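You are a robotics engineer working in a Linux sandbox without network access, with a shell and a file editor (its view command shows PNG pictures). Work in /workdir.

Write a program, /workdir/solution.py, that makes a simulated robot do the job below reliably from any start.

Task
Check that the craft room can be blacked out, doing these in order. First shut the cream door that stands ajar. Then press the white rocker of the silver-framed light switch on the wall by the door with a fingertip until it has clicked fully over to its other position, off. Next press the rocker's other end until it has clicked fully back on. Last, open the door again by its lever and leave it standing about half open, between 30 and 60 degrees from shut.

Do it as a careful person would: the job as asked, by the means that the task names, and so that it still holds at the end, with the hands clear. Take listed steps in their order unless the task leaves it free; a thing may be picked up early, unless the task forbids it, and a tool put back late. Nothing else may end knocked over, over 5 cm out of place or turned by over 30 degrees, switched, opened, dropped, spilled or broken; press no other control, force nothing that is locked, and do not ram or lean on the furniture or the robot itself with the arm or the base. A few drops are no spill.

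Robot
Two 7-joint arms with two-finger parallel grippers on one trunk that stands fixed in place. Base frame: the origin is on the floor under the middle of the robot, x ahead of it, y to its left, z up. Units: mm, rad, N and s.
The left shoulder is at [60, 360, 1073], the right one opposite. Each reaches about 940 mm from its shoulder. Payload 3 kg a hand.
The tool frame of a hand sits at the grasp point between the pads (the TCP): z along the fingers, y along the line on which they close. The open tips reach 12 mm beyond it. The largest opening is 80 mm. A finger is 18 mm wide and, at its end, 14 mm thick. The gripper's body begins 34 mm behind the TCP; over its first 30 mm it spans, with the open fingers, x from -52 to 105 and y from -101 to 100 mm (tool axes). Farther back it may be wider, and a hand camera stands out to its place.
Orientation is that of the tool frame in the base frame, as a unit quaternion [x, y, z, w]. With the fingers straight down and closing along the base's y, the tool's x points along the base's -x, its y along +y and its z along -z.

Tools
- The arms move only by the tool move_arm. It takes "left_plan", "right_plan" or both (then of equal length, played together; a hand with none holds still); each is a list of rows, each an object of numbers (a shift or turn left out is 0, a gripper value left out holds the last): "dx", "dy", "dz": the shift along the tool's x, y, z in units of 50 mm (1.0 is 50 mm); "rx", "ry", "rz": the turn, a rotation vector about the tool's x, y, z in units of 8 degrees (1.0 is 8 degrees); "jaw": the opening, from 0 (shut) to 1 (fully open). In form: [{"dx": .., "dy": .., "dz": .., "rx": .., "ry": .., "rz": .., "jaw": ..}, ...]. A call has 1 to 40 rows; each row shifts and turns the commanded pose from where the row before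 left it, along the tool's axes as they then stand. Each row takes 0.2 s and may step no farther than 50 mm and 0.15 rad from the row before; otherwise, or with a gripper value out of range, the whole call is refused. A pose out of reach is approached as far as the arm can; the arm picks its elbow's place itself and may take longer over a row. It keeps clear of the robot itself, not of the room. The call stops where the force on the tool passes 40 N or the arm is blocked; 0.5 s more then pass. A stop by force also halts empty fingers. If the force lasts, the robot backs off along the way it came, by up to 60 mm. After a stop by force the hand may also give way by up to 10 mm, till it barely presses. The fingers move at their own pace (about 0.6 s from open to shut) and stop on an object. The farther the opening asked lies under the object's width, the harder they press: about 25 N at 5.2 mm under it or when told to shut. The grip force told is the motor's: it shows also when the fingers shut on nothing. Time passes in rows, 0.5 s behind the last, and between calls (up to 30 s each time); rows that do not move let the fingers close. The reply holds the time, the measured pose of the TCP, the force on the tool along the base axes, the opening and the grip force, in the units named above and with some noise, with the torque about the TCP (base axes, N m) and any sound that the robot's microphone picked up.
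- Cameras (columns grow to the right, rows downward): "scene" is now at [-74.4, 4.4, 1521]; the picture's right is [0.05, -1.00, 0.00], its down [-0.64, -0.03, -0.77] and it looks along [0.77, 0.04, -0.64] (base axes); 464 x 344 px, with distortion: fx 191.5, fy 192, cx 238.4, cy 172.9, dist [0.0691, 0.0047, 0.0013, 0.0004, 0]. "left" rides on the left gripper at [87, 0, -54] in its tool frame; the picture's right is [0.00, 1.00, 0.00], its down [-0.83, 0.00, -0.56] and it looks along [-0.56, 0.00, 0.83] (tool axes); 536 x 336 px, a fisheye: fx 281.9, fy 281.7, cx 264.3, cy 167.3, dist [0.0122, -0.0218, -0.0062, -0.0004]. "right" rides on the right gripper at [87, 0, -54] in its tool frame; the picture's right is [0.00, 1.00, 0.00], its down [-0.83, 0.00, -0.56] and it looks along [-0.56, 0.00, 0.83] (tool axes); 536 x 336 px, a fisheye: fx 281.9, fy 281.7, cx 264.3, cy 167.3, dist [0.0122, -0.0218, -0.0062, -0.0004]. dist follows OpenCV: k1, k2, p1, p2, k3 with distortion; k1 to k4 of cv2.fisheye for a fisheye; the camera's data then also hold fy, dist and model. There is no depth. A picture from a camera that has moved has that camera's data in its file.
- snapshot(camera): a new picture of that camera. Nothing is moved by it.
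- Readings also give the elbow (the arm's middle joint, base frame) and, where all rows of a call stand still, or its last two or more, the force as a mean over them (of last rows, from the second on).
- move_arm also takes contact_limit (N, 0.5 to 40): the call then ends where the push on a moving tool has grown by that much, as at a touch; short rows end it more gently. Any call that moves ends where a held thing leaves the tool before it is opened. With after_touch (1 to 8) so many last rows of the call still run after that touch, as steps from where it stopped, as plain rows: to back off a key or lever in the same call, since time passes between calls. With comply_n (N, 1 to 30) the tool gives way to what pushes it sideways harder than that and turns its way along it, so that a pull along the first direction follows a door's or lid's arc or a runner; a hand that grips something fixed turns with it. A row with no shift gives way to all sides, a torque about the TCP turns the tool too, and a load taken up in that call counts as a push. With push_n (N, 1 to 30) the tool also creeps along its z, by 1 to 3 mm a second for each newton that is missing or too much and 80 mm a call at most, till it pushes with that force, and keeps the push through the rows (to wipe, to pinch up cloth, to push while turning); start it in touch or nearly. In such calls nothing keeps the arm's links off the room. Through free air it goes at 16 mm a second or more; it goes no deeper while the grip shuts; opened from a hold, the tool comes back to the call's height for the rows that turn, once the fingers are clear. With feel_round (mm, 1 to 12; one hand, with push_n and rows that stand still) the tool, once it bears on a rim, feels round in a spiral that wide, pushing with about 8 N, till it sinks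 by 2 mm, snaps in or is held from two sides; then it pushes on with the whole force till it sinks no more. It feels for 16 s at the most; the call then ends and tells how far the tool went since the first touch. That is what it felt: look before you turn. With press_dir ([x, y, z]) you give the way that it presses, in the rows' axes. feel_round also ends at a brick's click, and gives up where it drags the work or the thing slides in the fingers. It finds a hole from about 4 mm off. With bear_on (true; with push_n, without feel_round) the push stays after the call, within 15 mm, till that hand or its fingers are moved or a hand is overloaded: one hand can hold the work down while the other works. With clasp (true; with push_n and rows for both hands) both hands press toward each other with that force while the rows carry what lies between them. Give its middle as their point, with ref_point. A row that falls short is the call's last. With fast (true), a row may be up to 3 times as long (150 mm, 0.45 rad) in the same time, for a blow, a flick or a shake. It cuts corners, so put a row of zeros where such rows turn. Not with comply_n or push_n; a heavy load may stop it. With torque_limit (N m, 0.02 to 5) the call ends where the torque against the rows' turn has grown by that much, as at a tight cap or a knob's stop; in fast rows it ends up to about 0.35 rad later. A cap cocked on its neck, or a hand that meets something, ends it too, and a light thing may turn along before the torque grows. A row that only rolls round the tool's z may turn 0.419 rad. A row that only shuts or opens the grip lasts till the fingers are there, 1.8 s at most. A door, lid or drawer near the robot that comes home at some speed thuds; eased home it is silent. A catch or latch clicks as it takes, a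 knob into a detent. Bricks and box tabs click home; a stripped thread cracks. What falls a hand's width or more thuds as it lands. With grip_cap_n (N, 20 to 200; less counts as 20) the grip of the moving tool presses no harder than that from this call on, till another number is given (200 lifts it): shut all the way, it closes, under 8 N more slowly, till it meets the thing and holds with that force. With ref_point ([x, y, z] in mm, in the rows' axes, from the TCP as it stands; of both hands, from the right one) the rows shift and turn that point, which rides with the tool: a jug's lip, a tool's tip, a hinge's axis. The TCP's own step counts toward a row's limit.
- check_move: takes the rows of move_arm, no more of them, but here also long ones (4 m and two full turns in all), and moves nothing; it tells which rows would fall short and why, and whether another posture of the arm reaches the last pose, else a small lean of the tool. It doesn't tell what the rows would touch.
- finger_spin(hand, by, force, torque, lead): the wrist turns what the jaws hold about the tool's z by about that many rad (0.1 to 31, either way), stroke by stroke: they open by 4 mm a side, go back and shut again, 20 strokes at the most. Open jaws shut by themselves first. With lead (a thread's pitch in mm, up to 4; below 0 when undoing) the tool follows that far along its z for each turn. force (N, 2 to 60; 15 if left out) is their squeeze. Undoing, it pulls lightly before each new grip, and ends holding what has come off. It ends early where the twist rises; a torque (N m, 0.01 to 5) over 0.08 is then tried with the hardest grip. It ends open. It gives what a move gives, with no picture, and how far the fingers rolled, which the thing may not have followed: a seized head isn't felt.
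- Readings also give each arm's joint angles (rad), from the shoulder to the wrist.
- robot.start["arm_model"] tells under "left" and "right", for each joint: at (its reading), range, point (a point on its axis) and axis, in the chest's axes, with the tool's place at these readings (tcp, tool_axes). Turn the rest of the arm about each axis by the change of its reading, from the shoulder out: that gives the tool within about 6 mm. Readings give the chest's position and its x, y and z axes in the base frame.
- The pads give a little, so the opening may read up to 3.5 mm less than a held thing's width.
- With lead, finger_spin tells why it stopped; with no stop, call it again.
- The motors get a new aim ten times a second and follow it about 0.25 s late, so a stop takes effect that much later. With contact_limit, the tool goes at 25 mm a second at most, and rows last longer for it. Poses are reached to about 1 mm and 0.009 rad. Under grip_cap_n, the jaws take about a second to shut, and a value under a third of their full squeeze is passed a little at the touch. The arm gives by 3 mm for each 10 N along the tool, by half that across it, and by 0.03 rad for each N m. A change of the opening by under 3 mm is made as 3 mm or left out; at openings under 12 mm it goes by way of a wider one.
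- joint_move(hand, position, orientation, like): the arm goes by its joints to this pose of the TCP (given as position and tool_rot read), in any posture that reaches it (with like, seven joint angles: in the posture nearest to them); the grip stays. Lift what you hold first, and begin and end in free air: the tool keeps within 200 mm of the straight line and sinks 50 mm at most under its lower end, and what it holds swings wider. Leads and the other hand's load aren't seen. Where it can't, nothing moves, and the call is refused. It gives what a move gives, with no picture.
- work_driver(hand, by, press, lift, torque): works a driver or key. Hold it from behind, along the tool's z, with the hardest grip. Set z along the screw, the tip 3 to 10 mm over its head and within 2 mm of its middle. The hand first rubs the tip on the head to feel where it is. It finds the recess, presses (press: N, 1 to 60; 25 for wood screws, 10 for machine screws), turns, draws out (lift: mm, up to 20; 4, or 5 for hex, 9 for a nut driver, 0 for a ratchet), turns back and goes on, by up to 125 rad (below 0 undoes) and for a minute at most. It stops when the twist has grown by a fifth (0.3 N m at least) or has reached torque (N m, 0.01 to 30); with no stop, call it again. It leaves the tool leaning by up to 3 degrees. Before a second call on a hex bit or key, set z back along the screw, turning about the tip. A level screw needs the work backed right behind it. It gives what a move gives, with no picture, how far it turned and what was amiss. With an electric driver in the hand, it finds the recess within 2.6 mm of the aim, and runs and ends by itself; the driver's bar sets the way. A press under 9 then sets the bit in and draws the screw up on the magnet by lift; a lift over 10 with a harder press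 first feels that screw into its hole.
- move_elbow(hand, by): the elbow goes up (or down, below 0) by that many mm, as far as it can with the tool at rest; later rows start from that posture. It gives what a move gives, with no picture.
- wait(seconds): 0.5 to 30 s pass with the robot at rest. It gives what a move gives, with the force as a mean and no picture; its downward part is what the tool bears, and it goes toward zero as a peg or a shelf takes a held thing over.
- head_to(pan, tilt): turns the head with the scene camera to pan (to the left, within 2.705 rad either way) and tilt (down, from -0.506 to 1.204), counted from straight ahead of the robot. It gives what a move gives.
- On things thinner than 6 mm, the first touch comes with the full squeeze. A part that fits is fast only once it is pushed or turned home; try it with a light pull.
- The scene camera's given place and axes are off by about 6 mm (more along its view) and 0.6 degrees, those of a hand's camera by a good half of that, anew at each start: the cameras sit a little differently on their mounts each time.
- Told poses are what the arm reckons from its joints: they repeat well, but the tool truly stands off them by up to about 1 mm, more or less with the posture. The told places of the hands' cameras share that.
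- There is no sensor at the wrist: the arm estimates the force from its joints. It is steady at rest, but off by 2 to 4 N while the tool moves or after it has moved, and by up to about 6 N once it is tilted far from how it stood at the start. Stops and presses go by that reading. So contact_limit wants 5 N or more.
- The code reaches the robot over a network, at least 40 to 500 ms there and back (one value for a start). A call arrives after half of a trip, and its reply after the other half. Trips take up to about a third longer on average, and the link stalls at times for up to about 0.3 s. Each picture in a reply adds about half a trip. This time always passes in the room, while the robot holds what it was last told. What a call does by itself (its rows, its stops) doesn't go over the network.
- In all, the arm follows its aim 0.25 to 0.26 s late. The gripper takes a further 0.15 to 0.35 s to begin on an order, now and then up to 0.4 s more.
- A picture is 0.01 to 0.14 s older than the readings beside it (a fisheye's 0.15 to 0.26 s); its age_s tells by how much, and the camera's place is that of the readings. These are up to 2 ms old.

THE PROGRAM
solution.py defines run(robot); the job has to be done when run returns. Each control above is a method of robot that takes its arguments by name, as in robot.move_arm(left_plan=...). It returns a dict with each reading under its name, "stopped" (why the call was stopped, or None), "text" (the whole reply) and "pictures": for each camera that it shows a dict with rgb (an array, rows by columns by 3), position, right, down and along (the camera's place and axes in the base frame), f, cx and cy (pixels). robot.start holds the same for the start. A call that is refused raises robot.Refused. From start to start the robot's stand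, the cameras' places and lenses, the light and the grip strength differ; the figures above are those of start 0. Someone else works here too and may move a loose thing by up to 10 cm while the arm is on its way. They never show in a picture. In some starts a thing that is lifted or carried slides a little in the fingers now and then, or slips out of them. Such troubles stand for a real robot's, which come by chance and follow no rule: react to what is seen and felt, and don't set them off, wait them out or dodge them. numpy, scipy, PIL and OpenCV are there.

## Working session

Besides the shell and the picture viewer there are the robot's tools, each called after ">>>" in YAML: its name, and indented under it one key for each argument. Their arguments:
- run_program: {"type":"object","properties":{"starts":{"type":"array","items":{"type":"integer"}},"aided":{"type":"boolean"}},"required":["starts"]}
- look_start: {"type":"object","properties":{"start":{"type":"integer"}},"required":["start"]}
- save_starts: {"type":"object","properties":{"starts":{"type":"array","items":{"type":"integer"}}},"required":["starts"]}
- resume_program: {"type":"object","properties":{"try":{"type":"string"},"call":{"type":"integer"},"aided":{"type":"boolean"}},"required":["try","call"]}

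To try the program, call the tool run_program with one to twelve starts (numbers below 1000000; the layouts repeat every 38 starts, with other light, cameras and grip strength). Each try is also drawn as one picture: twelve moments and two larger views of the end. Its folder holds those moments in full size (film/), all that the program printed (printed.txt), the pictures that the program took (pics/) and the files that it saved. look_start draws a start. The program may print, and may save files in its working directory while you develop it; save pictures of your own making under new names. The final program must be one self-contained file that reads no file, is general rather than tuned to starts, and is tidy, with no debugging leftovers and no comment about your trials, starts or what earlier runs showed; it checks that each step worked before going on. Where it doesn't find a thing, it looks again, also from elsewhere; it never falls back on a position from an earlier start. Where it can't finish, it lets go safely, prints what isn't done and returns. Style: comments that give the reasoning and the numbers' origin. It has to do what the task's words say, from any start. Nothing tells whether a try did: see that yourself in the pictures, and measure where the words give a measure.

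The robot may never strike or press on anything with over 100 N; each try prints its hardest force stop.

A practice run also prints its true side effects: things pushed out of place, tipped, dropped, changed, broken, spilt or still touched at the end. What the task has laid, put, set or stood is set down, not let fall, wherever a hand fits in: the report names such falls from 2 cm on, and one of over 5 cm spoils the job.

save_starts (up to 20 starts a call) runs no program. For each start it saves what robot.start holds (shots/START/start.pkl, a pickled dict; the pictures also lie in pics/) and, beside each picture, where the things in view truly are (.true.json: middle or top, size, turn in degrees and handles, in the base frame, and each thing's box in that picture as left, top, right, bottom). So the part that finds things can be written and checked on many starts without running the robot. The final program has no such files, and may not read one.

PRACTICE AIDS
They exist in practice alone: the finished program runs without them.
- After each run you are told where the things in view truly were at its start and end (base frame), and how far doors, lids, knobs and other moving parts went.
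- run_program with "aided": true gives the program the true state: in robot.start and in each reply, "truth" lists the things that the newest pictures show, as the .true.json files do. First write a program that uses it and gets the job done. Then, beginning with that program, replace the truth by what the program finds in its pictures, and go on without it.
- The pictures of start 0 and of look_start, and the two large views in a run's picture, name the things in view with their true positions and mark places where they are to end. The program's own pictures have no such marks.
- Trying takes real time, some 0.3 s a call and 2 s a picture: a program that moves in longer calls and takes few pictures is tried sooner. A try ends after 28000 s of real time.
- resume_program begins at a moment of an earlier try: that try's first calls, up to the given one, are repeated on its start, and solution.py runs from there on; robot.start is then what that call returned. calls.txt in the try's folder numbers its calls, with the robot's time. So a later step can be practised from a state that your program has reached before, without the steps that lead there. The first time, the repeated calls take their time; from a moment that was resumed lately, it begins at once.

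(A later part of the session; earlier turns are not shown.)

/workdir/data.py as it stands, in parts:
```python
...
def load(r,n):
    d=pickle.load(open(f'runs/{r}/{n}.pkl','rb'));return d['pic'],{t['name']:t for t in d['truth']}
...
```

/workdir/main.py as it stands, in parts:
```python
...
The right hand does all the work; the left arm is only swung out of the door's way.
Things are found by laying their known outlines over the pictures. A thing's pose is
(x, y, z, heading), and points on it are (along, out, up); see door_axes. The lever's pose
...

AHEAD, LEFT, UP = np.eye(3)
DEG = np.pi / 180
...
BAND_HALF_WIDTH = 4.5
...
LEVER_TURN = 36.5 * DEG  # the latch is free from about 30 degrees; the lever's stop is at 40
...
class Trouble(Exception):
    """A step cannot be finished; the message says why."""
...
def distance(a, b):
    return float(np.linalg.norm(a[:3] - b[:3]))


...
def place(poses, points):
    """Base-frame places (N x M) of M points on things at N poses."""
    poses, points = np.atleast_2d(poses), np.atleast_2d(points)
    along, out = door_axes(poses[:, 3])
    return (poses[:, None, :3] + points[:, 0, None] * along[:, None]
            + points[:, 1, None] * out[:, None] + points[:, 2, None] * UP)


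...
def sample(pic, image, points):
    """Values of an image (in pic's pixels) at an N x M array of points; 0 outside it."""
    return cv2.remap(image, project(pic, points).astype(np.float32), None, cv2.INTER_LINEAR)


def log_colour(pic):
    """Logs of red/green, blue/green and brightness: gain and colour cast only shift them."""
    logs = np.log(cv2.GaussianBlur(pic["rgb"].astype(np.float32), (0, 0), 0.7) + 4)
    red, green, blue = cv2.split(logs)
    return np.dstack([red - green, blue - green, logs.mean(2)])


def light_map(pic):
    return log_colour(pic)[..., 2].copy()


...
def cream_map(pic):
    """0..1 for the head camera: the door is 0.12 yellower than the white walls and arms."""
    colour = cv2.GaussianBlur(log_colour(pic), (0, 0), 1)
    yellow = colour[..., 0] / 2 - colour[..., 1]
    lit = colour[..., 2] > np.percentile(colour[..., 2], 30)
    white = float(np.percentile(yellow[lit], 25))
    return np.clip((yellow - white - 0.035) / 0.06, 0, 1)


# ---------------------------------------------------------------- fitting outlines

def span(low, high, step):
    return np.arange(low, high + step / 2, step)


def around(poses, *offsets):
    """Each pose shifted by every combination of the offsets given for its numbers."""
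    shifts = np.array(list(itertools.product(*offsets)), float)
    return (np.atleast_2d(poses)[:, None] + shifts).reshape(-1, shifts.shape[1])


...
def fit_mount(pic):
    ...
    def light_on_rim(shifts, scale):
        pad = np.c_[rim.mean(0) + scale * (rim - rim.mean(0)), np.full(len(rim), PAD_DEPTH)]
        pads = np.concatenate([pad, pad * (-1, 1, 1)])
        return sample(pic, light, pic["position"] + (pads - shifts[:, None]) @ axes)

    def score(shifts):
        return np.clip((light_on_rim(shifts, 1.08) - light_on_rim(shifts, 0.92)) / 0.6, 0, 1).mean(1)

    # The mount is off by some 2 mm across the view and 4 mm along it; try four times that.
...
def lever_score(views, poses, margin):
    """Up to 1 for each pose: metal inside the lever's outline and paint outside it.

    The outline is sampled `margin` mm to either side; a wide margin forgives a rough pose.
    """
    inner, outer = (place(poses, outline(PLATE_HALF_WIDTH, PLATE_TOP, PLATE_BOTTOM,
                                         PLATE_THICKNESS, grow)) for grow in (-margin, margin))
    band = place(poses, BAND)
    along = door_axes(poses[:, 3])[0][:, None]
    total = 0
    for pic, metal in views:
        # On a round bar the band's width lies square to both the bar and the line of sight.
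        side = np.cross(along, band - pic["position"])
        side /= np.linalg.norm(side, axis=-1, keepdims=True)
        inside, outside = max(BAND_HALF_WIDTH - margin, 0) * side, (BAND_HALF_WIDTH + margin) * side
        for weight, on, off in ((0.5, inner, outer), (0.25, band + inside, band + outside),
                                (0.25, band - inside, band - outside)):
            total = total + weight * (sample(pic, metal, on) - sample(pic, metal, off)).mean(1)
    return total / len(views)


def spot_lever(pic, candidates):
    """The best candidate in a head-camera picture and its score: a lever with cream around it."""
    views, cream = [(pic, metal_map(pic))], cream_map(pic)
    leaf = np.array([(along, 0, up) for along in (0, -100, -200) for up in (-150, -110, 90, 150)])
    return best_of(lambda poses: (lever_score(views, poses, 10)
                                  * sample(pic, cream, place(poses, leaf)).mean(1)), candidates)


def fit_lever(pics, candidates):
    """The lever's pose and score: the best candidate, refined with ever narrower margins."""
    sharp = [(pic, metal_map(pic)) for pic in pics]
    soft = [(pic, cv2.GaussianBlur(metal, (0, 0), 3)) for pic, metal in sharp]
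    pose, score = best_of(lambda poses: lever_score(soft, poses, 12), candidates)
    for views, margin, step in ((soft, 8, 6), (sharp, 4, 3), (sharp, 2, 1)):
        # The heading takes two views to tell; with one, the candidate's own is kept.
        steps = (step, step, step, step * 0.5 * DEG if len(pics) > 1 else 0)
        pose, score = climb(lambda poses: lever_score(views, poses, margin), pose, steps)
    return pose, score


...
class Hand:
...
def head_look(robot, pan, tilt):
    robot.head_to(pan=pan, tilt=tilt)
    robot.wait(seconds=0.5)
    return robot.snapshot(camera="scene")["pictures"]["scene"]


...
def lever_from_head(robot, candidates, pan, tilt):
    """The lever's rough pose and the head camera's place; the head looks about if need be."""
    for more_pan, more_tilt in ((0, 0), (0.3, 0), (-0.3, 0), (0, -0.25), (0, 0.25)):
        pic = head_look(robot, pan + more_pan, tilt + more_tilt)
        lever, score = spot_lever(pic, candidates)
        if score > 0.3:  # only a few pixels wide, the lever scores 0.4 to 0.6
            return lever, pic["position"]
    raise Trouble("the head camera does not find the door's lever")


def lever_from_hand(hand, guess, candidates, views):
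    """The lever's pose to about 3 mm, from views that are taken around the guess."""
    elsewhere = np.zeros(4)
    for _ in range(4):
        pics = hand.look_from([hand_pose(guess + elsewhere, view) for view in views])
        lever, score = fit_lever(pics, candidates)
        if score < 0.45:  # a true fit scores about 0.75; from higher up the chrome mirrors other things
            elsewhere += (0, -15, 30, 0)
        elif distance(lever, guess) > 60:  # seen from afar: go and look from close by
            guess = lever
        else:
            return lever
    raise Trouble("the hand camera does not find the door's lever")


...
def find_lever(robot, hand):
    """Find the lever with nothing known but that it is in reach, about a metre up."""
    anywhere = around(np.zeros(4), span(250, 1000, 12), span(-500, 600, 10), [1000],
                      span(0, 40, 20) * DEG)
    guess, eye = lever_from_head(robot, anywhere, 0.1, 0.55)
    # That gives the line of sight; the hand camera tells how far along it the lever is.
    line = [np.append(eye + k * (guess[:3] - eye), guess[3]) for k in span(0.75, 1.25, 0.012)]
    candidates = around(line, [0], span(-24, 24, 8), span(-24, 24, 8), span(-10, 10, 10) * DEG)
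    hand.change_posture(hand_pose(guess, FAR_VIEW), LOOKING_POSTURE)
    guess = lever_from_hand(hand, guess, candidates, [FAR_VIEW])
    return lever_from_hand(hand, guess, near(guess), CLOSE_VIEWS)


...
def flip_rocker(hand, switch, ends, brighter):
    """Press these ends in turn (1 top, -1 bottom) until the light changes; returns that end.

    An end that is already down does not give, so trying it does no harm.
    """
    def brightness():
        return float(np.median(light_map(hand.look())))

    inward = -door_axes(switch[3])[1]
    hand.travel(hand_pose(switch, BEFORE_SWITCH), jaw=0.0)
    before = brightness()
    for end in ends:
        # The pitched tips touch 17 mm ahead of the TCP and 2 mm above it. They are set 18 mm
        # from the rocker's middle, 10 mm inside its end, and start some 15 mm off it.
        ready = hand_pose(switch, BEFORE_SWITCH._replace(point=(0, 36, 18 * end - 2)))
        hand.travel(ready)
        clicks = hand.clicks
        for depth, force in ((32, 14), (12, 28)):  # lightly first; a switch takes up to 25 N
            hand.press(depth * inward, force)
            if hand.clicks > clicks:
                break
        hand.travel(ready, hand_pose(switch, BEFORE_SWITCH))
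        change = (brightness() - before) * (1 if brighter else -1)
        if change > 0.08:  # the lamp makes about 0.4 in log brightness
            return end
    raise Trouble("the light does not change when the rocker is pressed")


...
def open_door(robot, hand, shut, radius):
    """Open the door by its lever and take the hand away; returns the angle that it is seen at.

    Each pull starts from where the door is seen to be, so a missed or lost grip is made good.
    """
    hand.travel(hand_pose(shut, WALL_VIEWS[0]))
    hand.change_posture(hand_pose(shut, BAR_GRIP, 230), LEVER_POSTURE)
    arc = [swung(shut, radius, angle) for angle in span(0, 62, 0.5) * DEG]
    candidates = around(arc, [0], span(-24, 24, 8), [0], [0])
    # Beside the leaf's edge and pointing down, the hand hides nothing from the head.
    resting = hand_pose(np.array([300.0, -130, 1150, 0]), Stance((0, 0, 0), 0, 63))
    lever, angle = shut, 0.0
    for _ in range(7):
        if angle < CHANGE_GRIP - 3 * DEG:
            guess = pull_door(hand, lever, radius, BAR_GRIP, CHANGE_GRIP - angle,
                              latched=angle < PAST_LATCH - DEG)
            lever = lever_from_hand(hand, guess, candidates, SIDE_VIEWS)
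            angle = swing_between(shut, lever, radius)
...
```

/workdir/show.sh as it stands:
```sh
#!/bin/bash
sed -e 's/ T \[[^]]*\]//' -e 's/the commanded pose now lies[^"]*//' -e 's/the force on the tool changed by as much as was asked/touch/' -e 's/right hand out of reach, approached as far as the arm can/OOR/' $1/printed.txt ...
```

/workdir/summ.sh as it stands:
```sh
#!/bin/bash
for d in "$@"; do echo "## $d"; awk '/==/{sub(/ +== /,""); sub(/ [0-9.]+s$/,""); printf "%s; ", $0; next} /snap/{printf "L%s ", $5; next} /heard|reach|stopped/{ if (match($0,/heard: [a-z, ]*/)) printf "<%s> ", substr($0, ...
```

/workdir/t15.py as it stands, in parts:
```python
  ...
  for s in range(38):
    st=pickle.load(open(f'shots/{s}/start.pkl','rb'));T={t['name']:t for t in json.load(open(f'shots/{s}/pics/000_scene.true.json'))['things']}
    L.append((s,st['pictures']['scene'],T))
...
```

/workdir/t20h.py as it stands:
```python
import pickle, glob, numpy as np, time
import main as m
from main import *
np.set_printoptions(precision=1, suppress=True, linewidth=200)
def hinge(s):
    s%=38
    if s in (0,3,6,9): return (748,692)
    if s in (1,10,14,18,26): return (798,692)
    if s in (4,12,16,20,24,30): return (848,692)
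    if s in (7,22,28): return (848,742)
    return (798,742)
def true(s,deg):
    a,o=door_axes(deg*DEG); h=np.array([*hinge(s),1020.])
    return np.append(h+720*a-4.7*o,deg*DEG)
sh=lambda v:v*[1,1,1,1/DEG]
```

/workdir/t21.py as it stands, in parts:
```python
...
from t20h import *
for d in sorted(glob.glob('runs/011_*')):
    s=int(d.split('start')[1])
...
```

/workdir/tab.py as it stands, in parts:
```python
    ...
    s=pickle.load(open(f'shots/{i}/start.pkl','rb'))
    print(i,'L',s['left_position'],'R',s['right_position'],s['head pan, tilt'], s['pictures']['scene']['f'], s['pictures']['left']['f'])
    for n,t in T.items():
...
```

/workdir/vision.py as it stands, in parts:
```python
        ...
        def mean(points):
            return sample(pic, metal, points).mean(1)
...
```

View /workdir/v_head.png

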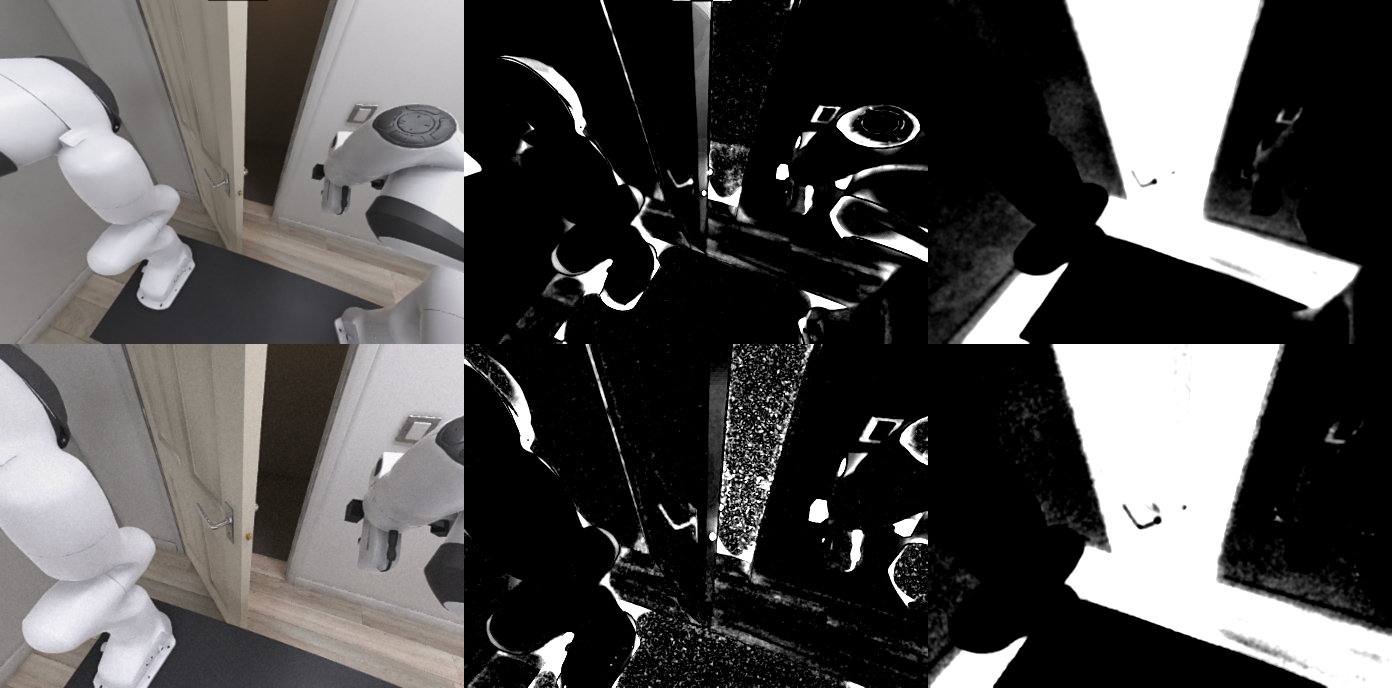

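```bash
cd /workdir && cat > t22.py <<'EOF'
import pickle, glob, numpy as np
import main as m
from t20h import *
def cream2(pic):
    colour = cv2.GaussianBlur(log_colour(pic), (0, 0), 1)
    yellow, light = colour[..., 0] / 2 - colour[..., 1], colour[..., 2]
    white = float(np.percentile(yellow[light > np.percentile(light, 30)], 25))
    return np.clip((yellow - white - 0.035) / 0.06, 0, 1) * (light > np.median(light) - 0.8)
m.cream_map=cream2
for d in sorted(glob.glob('runs/011_*')):
    s=int(d.split('start')[1])
    if s==54: continue
    ps=[p for p in sorted(glob.glob(d+'/p*.pkl')) if pickle.load(open(p,'rb'))['model']!='fisheye'][2:3]
    for p in ps:
        pic=pickle.load(open(p,'rb'))
        arc=[true(s,a) for a in span(0,62,.5)]
        c=around(arc,[0],span(-24,24,4),span(-12,12,6),[0]); l,sc=m.spot_lever(pic,c)
        far=c[np.abs(c[:,3]-l[3])>6*DEG]; lf,sf=m.spot_lever(pic,far)
        L=light_map(pic); leaf = np.array([(along, 0, up) for along in (0, -100, -200) for up in (-150, -110, 90, 150)])
        v=sample(pic,L,place(l,leaf))[0]-np.median(L); w=sample(pic,L,place(true(s,10),leaf))[0]-np.median(L)
        print(s,round(l[3]/DEG,1),round(sc,2),'false',round(lf[3]/DEG,1),round(sf,2),'leaf light %.2f..%.2f'%(v.min(),v.max()),'doorway %.2f'%np.median(w))
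# first search over all saved starts
anywhere = around(np.zeros(4), span(250, 1000, 12), span(-500, 600, 10), [1000], span(0, 40, 10) * DEG)
res=[]
for s in range(38):
    st=pickle.load(open(f'shots/{s}/start.pkl','rb')); pic=st['pictures']['scene']
    g,sc=m.spot_lever(pic,anywhere); T=true(s,15)
    res.append((s,round(sc,2),round(distance(g,T))))
print(res)
EOF
python t22.py
```

```text
10 42.5 0.56 false 49.5 0.2 leaf light -0.16..0.06 doorway -1.19
12 37.5 0.55 false 52.0 0.25 leaf light -0.14..0.03 doorway -1.25
13 41.0 0.46 false 48.5 0.13 leaf light -0.08..0.07 doorway -1.32
2 39.5 0.61 false 45.5 0.13 leaf light -0.16..0.07 doorway -1.30
28 41.0 0.42 false 34.0 0.16 leaf light -0.17..0.01 doorway -1.24
38 42.0 0.54 false 48.5 0.17 leaf light -0.11..0.02 doorway -1.27
41 42.0 0.6 false 48.0 0.19 leaf light -0.14..0.03 doorway -1.26
44 41.5 0.57 false 48.5 0.21 leaf light -0.17..0.02 doorway -1.20
45 42.5 0.42 false 36.5 0.18 leaf light -0.18..0.02 doorway -1.38
8 41.5 0.29 false 48.5 0.13 leaf light -0.16..0.01 doorway -1.31
9 42.5 0.51 false 49.5 0.21 leaf light -0.09..0.05 doorway -1.22
[(0, 0.51, 48), (1, 0.66, 36), (2, 0.59, 58), (3, 0.57, 22), (4, 0.45, 45), (5, 0.5, 27), (6, 0.54, 38), (7, 0.58, 45), (8, 0.49, 27), (9, 0.58, 38), (10, 0.57, 39), (11, 0.55, 27), (12, 0.42, 56), (13, 0.56, 39), (14, 0.57, 27), (15, 0.46, 27), (16, 0.42, 56), (17, 0.62, 31), (18, 0.45, 47), (19, 0.52, 36), (20, 0.48, 26), (21, 0.53, 27), (22, 0.49, 67), (23, 0.49, 36), (24, 0.49, 45), (25, 0.51, 31), (26, 0.48, 47), (27, 0.53, 59), (28, 0.46, 26), (29, 0.56, 47), (30, 0.51, 21), (31, 0.58, 27), (32, 0.59, 47), (33, 0.56, 49), (34, 0.59, 36), (35, 0.55, 27), (36, 0.47, 27), (37, 0.54, 36)]
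```

```bash
cd /workdir && cp main.py main_v1.py && python - <<'EOF'
s=open('main.py').read()
def rep(a,b):
    global s
    assert s.count(a)==1,(s.count(a),a)
    s=s.replace(a,b)
rep("AHEAD, LEFT, UP = np.eye(3)","LEFT, UP = np.eye(3)[1:]")
rep('''    """0..1 for the head camera: the door is 0.12 yellower than the white walls and arms."""
    colour = cv2.GaussianBlur(log_colour(pic), (0, 0), 1)
    yellow = colour[..., 0] / 2 - colour[..., 1]
    lit = colour[..., 2] > np.percentile(colour[..., 2], 30)
    white = float(np.percentile(yellow[lit], 25))
    return np.clip((yellow - white - 0.035) / 0.06, 0, 1)
''','''    """0..1 for the head camera: the door is 0.12 yellower than the white walls and arms.

    The unlit room behind it is yellowish too, but darker by over 1 in log brightness.
    """
    colour = cv2.GaussianBlur(log_colour(pic), (0, 0), 1)
    yellow, light = colour[..., 0] / 2 - colour[..., 1], colour[..., 2]
    white = float(np.percentile(yellow[light > np.percentile(light, 30)], 25))
    return np.clip((yellow - white - 0.035) / 0.06, 0, 1) * (light > np.median(light) - 0.7)
''')
rep('''        return np.clip((light_on_rim(shifts, 1.08) - light_on_rim(shifts, 0.92)) / 0.6, 0, 1).mean(1)
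''','''        step = light_on_rim(shifts, 1.08) - light_on_rim(shifts, 0.92)
        return np.clip(step / 0.6, 0, 1).mean(1)
''')
rep('''        inside, outside = max(BAND_HALF_WIDTH - margin, 0) * side, (BAND_HALF_WIDTH + margin) * side
''','''        inside = max(BAND_HALF_WIDTH - margin, 0) * side
        outside = (BAND_HALF_WIDTH + margin) * side
''')
rep('''        # The heading takes two views to tell; with one, the candidate's own is kept.
        steps = (step, step, step, step * 0.5 * DEG if len(pics) > 1 else 0)
''','''        steps = (step, step, step, step * 0.5 * DEG)  # half a degree moves the bar's end 1 mm
''')
rep('''    """The lever's rough pose and the head camera's place; the head looks about if need be."""
    for more_pan, more_tilt in ((0, 0), (0.3, 0), (-0.3, 0), (0, -0.25), (0, 0.25)):
        pic = head_look(robot, pan + more_pan, tilt + more_tilt)
        lever, score = spot_lever(pic, candidates)
        if score > 0.3:  # only a few pixels wide, the lever scores 0.4 to 0.6
            return lever, pic["position"]
    raise Trouble("the head camera does not find the door's lever")
''','''    """The lever's rough pose and the head camera's place; the head looks about if need be.

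    Only a few pixels wide, the lever scores 0.3 to 0.6 by the lens, other places under half that.
    """
    finds = []
    for more_pan, more_tilt in ((0, 0), (0.3, 0), (-0.3, 0), (0, -0.25), (0, 0.25)):
        pic = head_look(robot, pan + more_pan, tilt + more_tilt)
        lever, score = spot_lever(pic, candidates)
        finds.append((score, lever, pic["position"]))
        if score > 0.35:
            break
    score, lever, eye = max(finds, key=lambda find: find[0])
    if score < 0.22:
        raise Trouble("the head camera does not find the door's lever")
    return lever, eye
''')
rep('''        if score < 0.45:  # a true fit scores about 0.75; from higher up the chrome mirrors other things
            elsewhere += (0, -15, 30, 0)
''','''        if score < 0.45:  # a true fit scores about 0.7, a false one half that
            elsewhere += (0, -15, 30, 0)  # from higher up the chrome mirrors other things
''')
rep('''                      span(0, 40, 20) * DEG)
''','''                      span(0, 40, 10) * DEG)
''')
rep('''    line = [np.append(eye + k * (guess[:3] - eye), guess[3]) for k in span(0.75, 1.25, 0.012)]
    candidates = around(line, [0], span(-24, 24, 8), span(-24, 24, 8), span(-10, 10, 10) * DEG)
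''','''    line = [np.append(eye + k * (guess[:3] - eye), 0) for k in span(0.75, 1.25, 0.012)]
    candidates = around(line, [0], span(-24, 24, 8), span(-24, 24, 8), span(0, 40, 8) * DEG)
''')
rep('''        if change > 0.08:  # the lamp makes about 0.4 in log brightness
            return end
''','''        # The lamp makes 0.25 to 0.5 in log brightness, the camera's exposure up to 0.1 by itself.
        if change > (0.05 if hand.clicks > clicks else 0.2):
            return end
''')
rep('''    candidates = around(arc, [0], span(-24, 24, 8), [0], [0])
''','''    candidates = around(arc, [0], span(-24, 24, 6), (-6, 0, 6), [0])  # the cameras' errors
''')
open('main.py','w').write(s)
EOF
awk 'length>100{print FILENAME": "FNR": "length}' main.py
cat > dev.py <<'EOF'


# ---- development harness
import pickle as _pk, time as _tm, os as _os, json as _js
np.set_printoptions(precision=1, suppress=True, linewidth=220)
_f = open('log.txt', 'w')
def _p(*a): print(*a, file=_f, flush=True)
FAULTS = {}
#FAULTS
class _Proxy:
    def __init__(s, r, fault): s._r = r; s.n = 0; s.fault = fault; s.seen = {}
    def count(s, k): s.seen[k] = s.seen.get(k, 0) + 1; return s.seen[k]
    def inject(s, k, kw):
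        f = s.fault
        if k != 'move_arm' or not f or 'right_plan' not in kw: return kw
        rows = [dict(r) for r in kw['right_plan']]; kw = {**kw, 'right_plan': rows}
        if 'comply_n' in kw:
            n = s.count('pull')
            for name, which, part in (('slip1', 1, 0.4), ('slip2a', 2, 0.35), ('slip2b', 2, 0.1)):
                if name in f and n == which:
                    i = int(len(rows) * part); _p('INJECT', name)
                    s._r.move_arm(right_plan=rows[:i], comply_n=6); s._r.move_arm(right_plan=[{'jaw': 0.7}] * 2)
                    kw = {'right_plan': rows[i:], 'comply_n': 6}
        if 'miss' in f and rows == [{'jaw': 0.0}] * 2 and s.count('grip') in (1, 3):
            _p('INJECT miss'); kw['right_plan'] = [{'jaw': 0.6}] * 2
        if 'nolatch' in f and kw.get('contact_limit') == 28 and s.count('latch') == 1:
            _p('INJECT nolatch'); kw['contact_limit'] = 5
        if 'weak' in f and kw.get('contact_limit') == 14 and s.count('weak') in (1, 2):
            _p('INJECT weak'); kw['contact_limit'] = 4.0
        return kw
    def __getattr__(s, k):
        a = getattr(s._r, k)
        if k not in ('move_arm', 'joint_move', 'snapshot', 'head_to', 'wait'): return a
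        def f(**kw):
            s.n += 1; kw = s.inject(k, kw); o = a(**kw)
            if k == 'snapshot':
                pic = o['pictures'][kw['camera']]; _pk.dump(pic, open(f'p{s.n:03d}.pkl', 'wb'))
                _p(s.n, 'snap', kw['camera'], 'light %.2f' % np.median(light_map(pic)))
            elif k in ('move_arm', 'joint_move'):
                h = 'left' if 'left_plan' in kw or kw.get('hand') == 'left' else 'right'
                ex = [l[:110] for l in o['text'].split('\n') if not l.startswith(('left_', 'right_', 'chest', 'head pan', 'clock', 'left joints', 'right joints', 'stops so far'))]
                _p(s.n, k[0], o['clock'], len(kw.get(h + '_plan', [])), {a: b for a, b in kw.items() if a in ('contact_limit', 'comply_n')} or '', o[h + '_position'], 'F', o[h + '_force'], o[h + '_opening'], np.round(o[h + '_joint angles'], 2).tolist(), ex or '')
            return o
        return f
def _log(name):
    fn = globals()[name]
    def g(*a, **k):
        t = _tm.process_time(); r = fn(*a, **k)
        def sh(v):
            if isinstance(v, np.ndarray) and v.shape == (4,): return v * [1, 1, 1, 1 / DEG]
            return round(v, 2) if isinstance(v, float) else v
        _p('   ==', name, *([sh(v) for v in r] if isinstance(r, tuple) else [sh(r)]), '%.1fs' % (_tm.process_time() - t)); return r
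    globals()[name] = g
for _n in ('fit_mount', 'spot_lever', 'fit_lever', 'fit_switch', 'find_radius', 'pull_door', 'unlatch', 'flip_rocker'): _log(_n)
_run = run
def run(robot):
    key = str(robot.start['right_position'])
    fault = FAULTS.get(key, '')
    print('fault:', fault or None)
    if 'short' in fault:
        _u = unlatch; st = {'n': 0}
        def u(*a):
            global LEVER_TURN
            st['n'] += 1; LEVER_TURN = (15 if st['n'] == 1 else 36.5) * DEG
            return _u(*a)
        globals()['unlatch'] = u
    _run(_Proxy(robot, fault))
EOF
sed -i 's#$d/printed.txt#$d/log.txt#' summ.sh
cat > mkdev.py <<'EOF'
import sys, pickle
F={}
for a in sys.argv[1:]:
    s,f=a.split('=')
    F[str(pickle.load(open(f'shots/{s}/start.pkl','rb'))['right_position'])]=f
open('solution.py','w').write(open('main.py').read()+open('dev.py').read().replace('#FAULTS','FAULTS = '+repr(F)))
print(F)
EOF
python mkdev.py 0=slip1 3=slip2a 4=slip2b 6=miss 7=short 22=nolatch,weak
```

```text
{'[509.0, -296.2, 1329.1]': 'slip1', '[482.4, -190.3, 1300.4]': 'slip2a', '[598.0, -321.0, 1269.6]': 'slip2b', '[541.5, -233.1, 1306.7]': 'miss', '[557.3, -212.9, 1303.7]': 'short', '[549.0, -256.6, 1286.1]': 'nolatch,weak'}
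```

>>> run_program:
  starts: [0,3,4,6,7,22,54]

```text
start 0: the program ran to its end; ended at 214 s after 105 calls; force stops 0; side effects: none; picture: runs/012_start0/film.png
truly, at the start (base frame, mm): door middle [670.0, 307.0, 999.0], turned to 15.0 degrees (shut 0.0, open 100.0); light switch rocker middle [736.0, -350.0, 1143.0], turned to 7.0 degrees (shut -7.0, open 7.0); door lever middle [595.0, 28.0, 1021.0], turned to -0.0 degrees (shut 0.0, open 40.0)
truly, at the end (base frame, mm): door middle [509.0, 380.0, 999.0], turned to 40.9 degrees (shut 0.0, open 100.0); door lever middle [320.0, 162.0, 1021.0], turned to -0.0 degrees (shut 0.0, open 40.0)
truly, parts that move: door turns from 0 (shut) to 100 (open) degrees: 15 at the start, -0 to 41 on the way, 40.9 at the end; light switch rocker turns from -7 (shut) to 7 (open) degrees: 7 at the start, -7 to 7 on the way, 7 at the end; door lever turns from 0 (shut) to 40 (open) degrees: -0 at the start, -0 to 37.8 on the way, -0 at the end
fault: slip1
Done: door shut, light off and on again, door left 39 degrees open.

start 3: the program ran to its end; ended at 163 s after 98 calls; force stops 0; side effects: none; picture: runs/012_start3/film.png
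truly, at the start (base frame, mm): door middle [670.0, 307.0, 999.0], turned to 15.0 degrees (shut 0.0, open 100.0); light switch rocker middle [736.0, -350.0, 1143.0], turned to 7.0 degrees (shut -7.0, open 7.0); door lever middle [595.0, 28.0, 1021.0], turned to -0.0 degrees (shut 0.0, open 40.0)
truly, at the end (base frame, mm): door middle [519.0, 373.0, 999.0], turned to 39.2 degrees (shut 0.0, open 100.0); door lever middle [336.0, 149.0, 1021.0], turned to -0.0 degrees (shut 0.0, open 40.0)
truly, parts that move: door turns from 0 (shut) to 100 (open) degrees: 15 at the start, -0 to 39.2 on the way, 39.2 at the end; light switch rocker turns from -7 (shut) to 7 (open) degrees: 7 at the start, -7 to 7 on the way, 7 at the end; door lever turns from 0 (shut) to 40 (open) degrees: -0 at the start, -0 to 36.8 on the way, -0 at the end
fault: slip2a
Done: door shut, light off and on again, door left 39 degrees open.

start 4: the program ran to its end; ended at 208 s after 104 calls; force stops 0; side effects: none; picture: runs/012_start4/film.png
truly, at the start (base frame, mm): door middle [770.0, 307.0, 999.0], turned to 15.0 degrees (shut 0.0, open 100.0); light switch rocker middle [836.0, -350.0, 1143.0], turned to 7.0 degrees (shut -7.0, open 7.0); door lever middle [695.0, 28.0, 1021.0], turned to -0.0 degrees (shut 0.0, open 40.0)
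truly, at the end (base frame, mm): door middle [606.0, 383.0, 999.0], turned to 41.6 degrees (shut 0.0, open 100.0); light switch rocker middle [836.0, -350.0, 1143.0], turned to 7.0 degrees (shut -7.0, open 7.0); door lever middle [414.0, 167.0, 1021.0], turned to -0.0 degrees (shut 0.0, open 40.0)
truly, parts that move: door turns from 0 (shut) to 100 (open) degrees: 15 at the start, -0 to 41.6 on the way, 41.6 at the end; light switch rocker turns from -7 (shut) to 7 (open) degrees: 7 at the start, -7 to 7 on the way, 7 at the end; door lever turns from 0 (shut) to 40 (open) degrees: -0 at the start, -0 to 36.9 on the way, -0 at the end
fault: slip2b
Done: door shut, light off and on again, door left 40 degrees open.

start 6: the program ran to its end; ended at 193 s after 119 calls; force stops 0; side effects: none; picture: runs/012_start6/film.png
truly, at the start (base frame, mm): door middle [670.0, 307.0, 999.0], turned to 15.0 degrees (shut 0.0, open 100.0); light switch rocker middle [736.0, -350.0, 1143.0], turned to 7.0 degrees (shut -7.0, open 7.0); door lever middle [595.0, 28.0, 1021.0], turned to -0.0 degrees (shut 0.0, open 40.0)
truly, at the end (base frame, mm): door middle [508.0, 381.0, 999.0], turned to 41.2 degrees (shut 0.0, open 100.0); light switch rocker middle [736.0, -350.0, 1143.0], turned to 7.0 degrees (shut -7.0, open 7.0); door lever middle [317.0, 164.0, 1021.0], turned to -0.0 degrees (shut 0.0, open 40.0)
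truly, parts that move: door turns from 0 (shut) to 100 (open) degrees: 15 at the start, -0 to 41.2 on the way, 41.2 at the end; light switch rocker turns from -7 (shut) to 7 (open) degrees: 7 at the start, -7 to 7 on the way, 7 at the end; door lever turns from 0 (shut) to 40 (open) degrees: -0 at the start, -0 to 36.4 on the way, -0 at the end
fault: miss
Done: door shut, light off and on again, door left 40 degrees open.

start 7: the program ran to its end; ended at 174 s after 101 calls; force stops 0; side effects: none; picture: runs/012_start7/film.png
truly, at the start (base frame, mm): door middle [770.0, 357.0, 999.0], turned to 15.0 degrees (shut 0.0, open 100.0); light switch rocker middle [836.0, -300.0, 1143.0], turned to 7.0 degrees (shut -7.0, open 7.0); door lever middle [695.0, 78.0, 1021.0], turned to -0.0 degrees (shut 0.0, open 40.0)
truly, at the end (base frame, mm): door middle [612.0, 428.0, 999.0], turned to 40.5 degrees (shut 0.0, open 100.0); light switch rocker middle [836.0, -300.0, 1143.0], turned to 7.0 degrees (shut -7.0, open 7.0); door lever middle [424.0, 209.0, 1021.0], turned to -0.0 degrees (shut 0.0, open 40.0)
truly, parts that move: door turns from 0 (shut) to 100 (open) degrees: 15 at the start, -0 to 40.6 on the way, 40.5 at the end; light switch rocker turns from -7 (shut) to 7 (open) degrees: 7 at the start, -7 to 7 on the way, 7 at the end; door lever turns from 0 (shut) to 40 (open) degrees: -0 at the start, -0 to 36.2 on the way, -0 at the end
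fault: short
Done: door shut, light off and on again, door left 41 degrees open.

start 22: the program ran to its end; ended at 173 s after 97 calls; force stops 0; side effects: none; picture: runs/012_start22/film.png
truly, at the start (base frame, mm): door middle [770.0, 357.0, 999.0], turned to 15.0 degrees (shut 0.0, open 100.0); light switch rocker middle [836.0, -300.0, 1143.0], turned to 7.0 degrees (shut -7.0, open 7.0); door lever middle [695.0, 78.0, 1021.0], turned to -0.0 degrees (shut 0.0, open 40.0)
truly, at the end (base frame, mm): door middle [609.0, 430.0, 999.0], turned to 41.0 degrees (shut 0.0, open 100.0); light switch rocker middle [836.0, -300.0, 1143.0], turned to 7.0 degrees (shut -7.0, open 7.0); door lever middle [420.0, 212.0, 1021.0], turned to -0.0 degrees (shut 0.0, open 40.0)
truly, parts that move: door turns from 0 (shut) to 100 (open) degrees: 15 at the start, -0 to 41 on the way, 41 at the end; light switch rocker turns from -7 (shut) to 7 (open) degrees: 7 at the start, -7 to 7 on the way, 7 at the end; door lever turns from 0 (shut) to 40 (open) degrees: -0 at the start, -0 to 36.5 on the way, -0 at the end
fault: nolatch,weak
Done: door shut, light off and on again, door left 39 degrees open.

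start 54: the program ran to its end; ended at 145 s after 85 calls; force stops 0; side effects: none; picture: runs/012_start54/film.png
truly, at the start (base frame, mm): door middle [770.0, 307.0, 999.0], turned to 15.0 degrees (shut 0.0, open 100.0); light switch rocker middle [836.0, -350.0, 1143.0], turned to 7.0 degrees (shut -7.0, open 7.0); door lever middle [695.0, 28.0, 1021.0], turned to -0.0 degrees (shut 0.0, open 40.0)
truly, at the end (base frame, mm): door middle [608.0, 381.0, 999.0], turned to 41.2 degrees (shut 0.0, open 100.0); light switch rocker middle [836.0, -350.0, 1143.0], turned to 7.0 degrees (shut -7.0, open 7.0); door lever middle [418.0, 164.0, 1021.0], turned to -0.0 degrees (shut 0.0, open 40.0)
truly, parts that move: door turns from 0 (shut) to 100 (open) degrees: 15 at the start, -0 to 41.2 on the way, 41.2 at the end; light switch rocker turns from -7 (shut) to 7 (open) degrees: 7 at the start, -7 to 7 on the way, 7 at the end; door lever turns from 0 (shut) to 40 (open) degrees: -0 at the start, -0 to 37.2 on the way, -0 at the end
fault: None
Done: door shut, light off and on again, door left 40 degrees open.
```

```bash
cd /workdir && for s in 0 3 4 6 7 22; do echo "### $s"; awk '/== flip_rocker -1/{p=1} p' runs/012_start$s/log.txt | grep -vE "snap" | sed -E 's/ \[[-0-9., ]+\]( \[.*)?$/\1/; s/the force on the tool//' | cut -c1-150 | grep -E "==|INJECT|stopped|reach|comply|heard|contact"; done; echo; sed -n '/find_radius/,/flip_rocker -1/p' runs/012_start22/log.txt | grep -E "==|INJECT|stopped|reach|comply|heard|contact" | sed -E 's/ \[[-0-9., ]+\]( \[.*)?$/\1/; s/the force on the tool//' | cut -c1-150
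```

```text
### 0
   == flip_rocker -1 0.1s
61 m 119.6 8 {'contact_limit': 8} [705.7, 50.6, 1020.6] F [-3.7, -2.5, 1.0] 56.0 [0.5, 0.49, 0.08, 1.73, -2.51, 0.49, 1.11] 
65 m 129.5 8 {'contact_limit': 25} [669.4, 36.2, 971.7] F [1.4, 8.1, 6.9] 15.4 [0.72, 0.49, -0.08, 1.85, -1.92, 0.64, 0.04] 
   == unlatch True 0.0s
INJECT slip1
67 m 146.0 12 {'comply_n': 6} [453.7, 121.7, 1017.3] F [-1.6, -1.7, -0.1] 55.7 [0.89, 0.27, 0.26, 2.14, -1.7, 1.21, 0.88] 
   == pull_door [ 465.5   34.6 1020.5   24.3] 0.0s
   == fit_lever [ 608.1  -18.1 1020.5   13.4] 0.78 0.1s
   == fit_lever [ 611.4  -16.6 1020.2   11.8] 0.73 0.1s
83 m 170.7 8 {'contact_limit': 8} [580.0, 72.5, 1019.9] F [-3.3, -2.4, -0.7] 55.7 [0.73, 0.28, 0.08, 2.08, -2.11, 0.8, 0.97] 
85 m 176.8 12 {'comply_n': 6} [450.8, 122.7, 1018.8] F [-1.5, -6.5, -5.4] 16.0 [0.92, 0.27, 0.24, 2.14, -1.68, 1.21, 0.87] 
   == pull_door [ 462.3   31.6 1020.2   24. ] 0.0s
   == fit_lever [ 461.9   28.9 1020.5   24.3] 0.7 0.1s
95 m 195.4 8 {'contact_limit': 8} [424.2, 53.9, 1020.6] F [-2.8, -2.0, -0.1] 56.0 [0.81, -0.03, 0.2, 2.53, -2.31, 0.94, 1.26] 
97 m 202.5 17 {'comply_n': 6} [248.7, 179.8, 1020.9] F [-5.1, -4.7, -1.0] 19.2 [1.13, 0.3, 0.48, 2.18, -1.61, 1.55, 1.01] 
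   == pull_door [ 278.1  147.6 1020.5   41.4] 0.0s
   == spot_lever [ 292.1  144.2 1014.5   40.3] 0.55 0.0s
### 3
   == flip_rocker -1 0.1s
61 m 92.5 8 {'contact_limit': 8} [703.7, 53.1, 1021.4] F [-1.0, -5.0, -5.3] 55.5 [0.51, 0.49, 0.09, 1.73, -2.51, 0.49, 1.11] 
65 m 100.5 8 {'contact_limit': 25} [668.1, 39.4, 971.8] F [2.1, 7.6, 0.8] 15.8 [0.72, 0.49, -0.07, 1.85, -1.92, 0.65, 0.02] 
   == unlatch True 0.0s
67 m 112.8 20 {'comply_n': 6} [454.8, 122.9, 1018.5] F [-3.1, -8.2, -4.6] 16.1 [0.89, 0.27, 0.26, 2.14, -1.72, 1.2, 0.88] 
   == pull_door [ 466.3   36.5 1020.3   24.6] 0.0s
   == fit_lever [ 466.1   29.6 1019.8   23.4] 0.74 0.1s
77 m 125.0 8 {'contact_limit': 8} [428.2, 54.2, 1019.8] F [-1.2, -6.4, -5.0] 56.1 [0.78, -0.02, 0.21, 2.53, -2.35, 0.93, 1.28] 
INJECT slip2a
79 m 132.4 12 {'comply_n': 6} [254.5, 175.7, 1018.8] F [0.3, -6.4, -5.4] 55.8 [1.09, 0.28, 0.5, 2.21, -1.62, 1.51, 1.02] 
   == pull_door [ 283.8  143.1 1019.8   40.4] 0.0s
   == spot_lever [ 395.9   49.6 1014.3   30.9] 0.55 0.1s
88 m 148.1 8 {'contact_limit': 8} [360.0, 78.1, 1014.5] F [-1.4, -5.6, -6.9] 55.8 [0.78, 0.0, 0.45, 2.54, -1.98, 1.13, 1.17] 
90 m 152.6 11 {'comply_n': 6} [250.1, 162.6, 1021.9] F [-1.3, -6.5, -16.6] 18.0 [0.99, 0.24, 0.61, 2.26, -1.61, 1.51, 1.02] 
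   == pull_door [ 282.2  133.5 1014.3   42.1] 0.0s
   == spot_lever [ 288.8  133.6 1014.3   41.4] 0.39 0.1s
### 4
   == flip_rocker -1 0.1s
61 m 116.7 8 {'contact_limit': 8} [802.4, 51.3, 1018.6] F [-0.6, 2.2, 1.0] 55.4 [0.41, 0.78, 0.1, 1.28, -2.48, 0.3, 0.99] 
65 m 126.0 8 {'contact_limit': 25} [765.5, 38.2, 972.2] F [1.5, 9.1, 13.9] 15.9 [0.69, 0.72, -0.2, 1.49, -1.84, 0.43, -0.03] 
66 m 134.1 36  [767.5, 54.4, 1019.1] F [-0.3, 1.7, 3.1] 16.1 ['heard: thud']
   == unlatch True 0.0s
67 m 139.0 20 {'comply_n': 6} [544.1, 125.5, 1018.7] F [-0.4, 1.2, 0.3] 16.1 [0.87, 0.38, 0.12, 1.96, -1.76, 1.05, 0.79] 
   == pull_door [ 555.5   33.7 1019.3   23.6] 0.0s
   == fit_lever [ 557.9   32.4 1018.6   23.8] 0.73 0.1s
77 m 155.4 8 {'contact_limit': 8} [520.4, 56.5, 1019.2] F [-1.2, 3.0, 0.1] 55.9 [0.74, 0.13, 0.08, 2.32, -2.5, 0.83, 1.32] 
INJECT slip2b
79 m 164.3 16 {'comply_n': 6} [341.8, 185.2, 1018.4] F [0.2, 1.5, 1.9] 55.7 [1.05, 0.31, 0.35, 2.14, -1.73, 1.38, 0.99] 
   == pull_door [ 370.2  151.3 1018.6   40.9] 0.0s
   == spot_lever [ 541.2   40.1 1025.3   24.8] 0.55 0.1s
   == fit_lever [ 545.4   37.4 1018.8   25.1] 0.71 0.1s
94 m 190.2 8 {'contact_limit': 8} [507.4, 61.8, 1019.2] F [-1.0, 2.5, 0.8] 55.7 [0.65, 0.13, 0.21, 2.34, -2.44, 0.87, 1.27] 
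96 m 196.2 16 {'comply_n': 6} [342.3, 185.7, 1020.2] F [4.4, 6.8, 5.9] 17.7 [0.97, 0.35, 0.45, 2.13, -1.76, 1.47, 0.93] 
   == pull_door [ 370.4  151.5 1018.8   41.1] 0.0s
   == spot_lever [ 376.2  150.5 1013.3   39.8] 0.54 0.0s
### 6
   == flip_rocker -1 0.1s
61 m 97.8 8 {'contact_limit': 8} [705.5, 52.0, 1020.9] F [-2.0, 0.2, -0.6] 56.0 [0.5, 0.5, 0.09, 1.73, -2.52, 0.48, 1.12] 
INJECT miss
   == pull_door [ 750.9  -29.6 1020.2    1.2] 0.0s
68 m 108.2 4  [601.3, -88.5, 1044.8] F [-0.8, 0.7, -0.3] 79.8 ['right hand out of reach, approached as far as the arm can: row 4 (row 4: joint 5 at it
   == fit_lever [ 752.7  -27.9 1019.9    0.4] 0.78 0.1s
72 m 114.2 8 {'contact_limit': 8} [704.6, 52.2, 1019.1] F [-1.6, 0.0, -1.0] 56.0 [2.72, -1.02, -1.9, 1.84, -2.66, 0.85, 0.41] 
76 m 122.3 8 {'contact_limit': 25} [667.5, 38.7, 971.7] F [0.8, 9.9, 8.5] 15.7 [2.84, -0.89, -1.99, 1.93, -2.32, 1.14, -0.25] 
   == unlatch True 0.0s
78 m 133.8 20 {'comply_n': 6} [493.6, 103.2, 1018.3] F [0.0, 5.2, -2.0] 15.7 ['right hand out of reach, approached as far as the arm can: row 16 (row 
80 m 137.9 4  [486.6, 100.8, 1019.4] F [-0.4, 2.4, -2.9] 55.6 ['right hand out of reach, approached as far as the arm can: row 1 (row 1: joint 1, 5 at
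   == pull_door [ 512.4   13.6 1019.9   19.2] 0.0s
   == fit_lever [ 511.3   11.3 1019.9   20. ] 0.73 0.1s
88 m 149.6 8 {'contact_limit': 8} [493.3, 102.9, 1020.0] F [-1.3, 1.3, -1.8] 55.6 [1.91, 0.4, -0.96, 2.15, -1.62, 0.77, 0.94] 
INJECT miss
   == pull_door [ 511.1   11.4 1019.9   20. ] 0.0s
   == fit_lever [ 510.8   11.1 1019.9   20.1] 0.74 0.1s
99 m 162.9 8 {'contact_limit': 8} [493.2, 102.5, 1019.9] F [-1.6, 0.4, -1.7] 55.6 [1.91, 0.4, -0.97, 2.14, -1.61, 0.78, 0.94] 
101 m 165.8 4 {'comply_n': 6} [451.4, 122.7, 1018.4] F [-0.7, 0.3, -0.4] 15.7 [1.97, 0.4, -0.9, 2.13, -1.45, 0.91, 0.87] 
   == pull_door [ 462.7   30.6 1019.9   24.1] 0.0s
   == fit_lever [ 462.9   29.1 1020.2   24.1] 0.74 0.1s
111 m 178.1 8 {'contact_limit': 8} [425.8, 53.1, 1019.8] F [-1.9, 0.9, -1.3] 56.0 [2.09, -0.06, -1.09, 2.54, -2.33, 0.97, 1.23] 
113 m 183.9 17 {'comply_n': 6} [247.9, 181.1, 1020.4] F [-3.3, -3.3, -0.5] 17.5 [2.24, 0.37, -0.7, 2.18, -1.41, 1.3, 0.96] 
   == pull_door [ 276.9  148.3 1020.2   41.2] 0.0s
   == spot_lever [ 267.2  144.3 1020.2   42.1] 0.57 0.0s
### 7
   == flip_rocker -1 0.1s
61 m 95.4 8 {'contact_limit': 8} [805.0, 101.7, 1019.3] F [0.3, -1.8, 0.3] 56.3 [0.32, 0.9, 0.34, 1.15, -2.34, 0.36, 0.67] 
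66 m 102.5 7 {'contact_limit': 25} [803.1, 99.5, 1004.3] F [3.1, 2.2, 2.8] 16.0 ['stopped in row 4 (right hand):  changed by as much as was asked; the
67 m 110.8 39  [803.8, 102.2, 1018.0] F [0.0, 2.0, 2.6] 15.8 ['heard: thud']
   == unlatch False 0.0s
   == pull_door [ 851.9   22.  1020.1   -0.1] 0.0s
73 m 119.6 4  [703.3, -36.3, 1050.3] F [1.3, -1.2, 0.2] 79.8 ['right hand out of reach, approached as far as the arm can: row 4 (row 4: joint 5 at its
   == fit_lever [ 850.7   21.5 1020.1   -0.1] 0.74 0.1s
77 m 125.5 8 {'contact_limit': 8} [802.2, 100.6, 1020.6] F [1.1, -0.5, 0.3] 55.6 [-0.09, 1.15, 1.04, 1.26, -2.57, 0.61, 0.29] 
81 m 134.3 8 {'contact_limit': 25} [765.2, 88.4, 973.2] F [2.1, 10.3, 8.0] 15.8 [0.04, 0.98, 0.86, 1.43, -2.2, 0.94, -0.41] 
   == unlatch True 0.0s
83 m 146.6 20 {'comply_n': 6} [552.3, 170.9, 1019.0] F [3.1, 4.2, 0.2] 16.0 [0.15, 0.81, 1.08, 1.84, -2.16, 1.53, 0.6] 
   == pull_door [ 564.7   79.4 1020.1   23. ] 0.0s
   == fit_lever [ 565.    78.2 1020.6   24.3] 0.69 0.1s
93 m 160.0 8 {'contact_limit': 8} [528.2, 102.6, 1020.4] F [-0.3, -1.1, -1.5] 56.1 [-0.31, 0.61, 1.25, 2.25, -2.57, 1.13, 0.87] 
95 m 165.5 17 {'comply_n': 6} [352.9, 227.0, 1020.4] F [-3.8, -5.6, -0.1] 18.7 [0.41, 0.77, 1.15, 2.02, -2.11, 1.8, 0.79] 
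   == pull_door [ 383.   195.7 1020.6   41.4] 0.0s
   == spot_lever [ 375.2  192.6 1026.1   40.8] 0.51 0.1s
### 22
   == flip_rocker -1 0.1s
73 m 123.0 8 {'contact_limit': 8} [803.4, 101.5, 1018.2] F [0.1, -2.1, -1.7] 55.9 [0.31, 0.9, 0.34, 1.16, -2.35, 0.36, 0.68] 
77 m 131.5 8 {'contact_limit': 25} [767.2, 88.1, 972.6] F [2.3, 3.8, 9.3] 15.9 [0.47, 0.8, 0.19, 1.38, -1.88, 0.61, -0.19] 
   == unlatch True 0.0s
79 m 144.3 20 {'comply_n': 6} [550.5, 172.8, 1018.8] F [2.4, 0.5, 2.9] 15.9 [0.68, 0.52, 0.4, 1.81, -1.81, 1.18, 0.73] 
   == pull_door [ 562.7   80.2 1019.2   23. ] 0.0s
   == fit_lever [ 562.1   80.4 1019.4   23.5] 0.71 0.1s
89 m 157.8 8 {'contact_limit': 8} [524.9, 104.0, 1019.3] F [2.5, -2.8, -2.1] 55.9 [0.54, 0.24, 0.35, 2.2, -2.44, 0.87, 1.2] 
91 m 163.6 17 {'comply_n': 6} [349.3, 230.7, 1020.5] F [1.5, -2.0, 1.1] 18.1 [0.91, 0.47, 0.55, 1.98, -1.81, 1.49, 0.87] 
   == pull_door [ 377.3  196.2 1019.4   40.6] 0.0s
   == spot_lever [ 393.7  204.2 1025.2   38.3] 0.38 0.1s

   == find_radius 736.0 0.0s
22 m 38.5 26 {'contact_limit': 7} [819.7, 21.2, 1169.2] F [-1.0, -3.7, -1.7] 0.0 ['stopped in row 16 (right hand):  changed by as much as was asked; t
INJECT nolatch
23 m 39.8 35 {'contact_limit': 5} [819.6, 21.1, 1169.2] F [0.8, -2.5, -1.1] 0.0 ['stopped in row 3 (right hand):  changed by as much as was asked; the
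   == fit_lever [ 835.    22.4 1019.2    0.8] 0.73 0.1s
33 m 52.5 26 {'contact_limit': 7} [819.4, 21.4, 1170.1] F [2.3, -2.8, 1.2] 0.0 ['stopped in row 3 (right hand):  changed by as much as was asked; the 
34 m 59.3 35 {'contact_limit': 36} [838.4, 22.0, 1168.4] F [-3.4, -3.2, 0.0] 0.0 ['heard: click', 'stopped in row 31 (right hand):  changed by as much
   == fit_lever [ 852.4   21.9 1019.2   -0.2] 0.74 0.2s
   == fit_switch [ 828.6 -299.2 1146.2   -0.2] 1.0 0.3s
   == fit_switch [ 834.6 -299.2 1143.2   -0.2] 1.0 0.1s
INJECT weak
57 m 93.5 33 {'contact_limit': 4.0} [821.0, -299.0, 1160.8] F [-0.1, -1.5, 0.4] 0.0 ['heard: click', 'stopped in row 27 (right hand):  changed by as m
   == flip_rocker 1 0.1s
INJECT weak
65 m 105.4 33 {'contact_limit': 4.0} [816.5, -299.4, 1124.3] F [-0.7, -0.8, -0.5] 0.0 ['stopped in row 23 (right hand):  changed by as much as was ask
66 m 109.0 13 {'contact_limit': 28} [820.7, -299.3, 1123.1] F [-6.3, 0.3, -3.2] 0.0 ['heard: click', 'stopped in row 13 (right hand):  changed by as m
   == flip_rocker -1 0.1s
```

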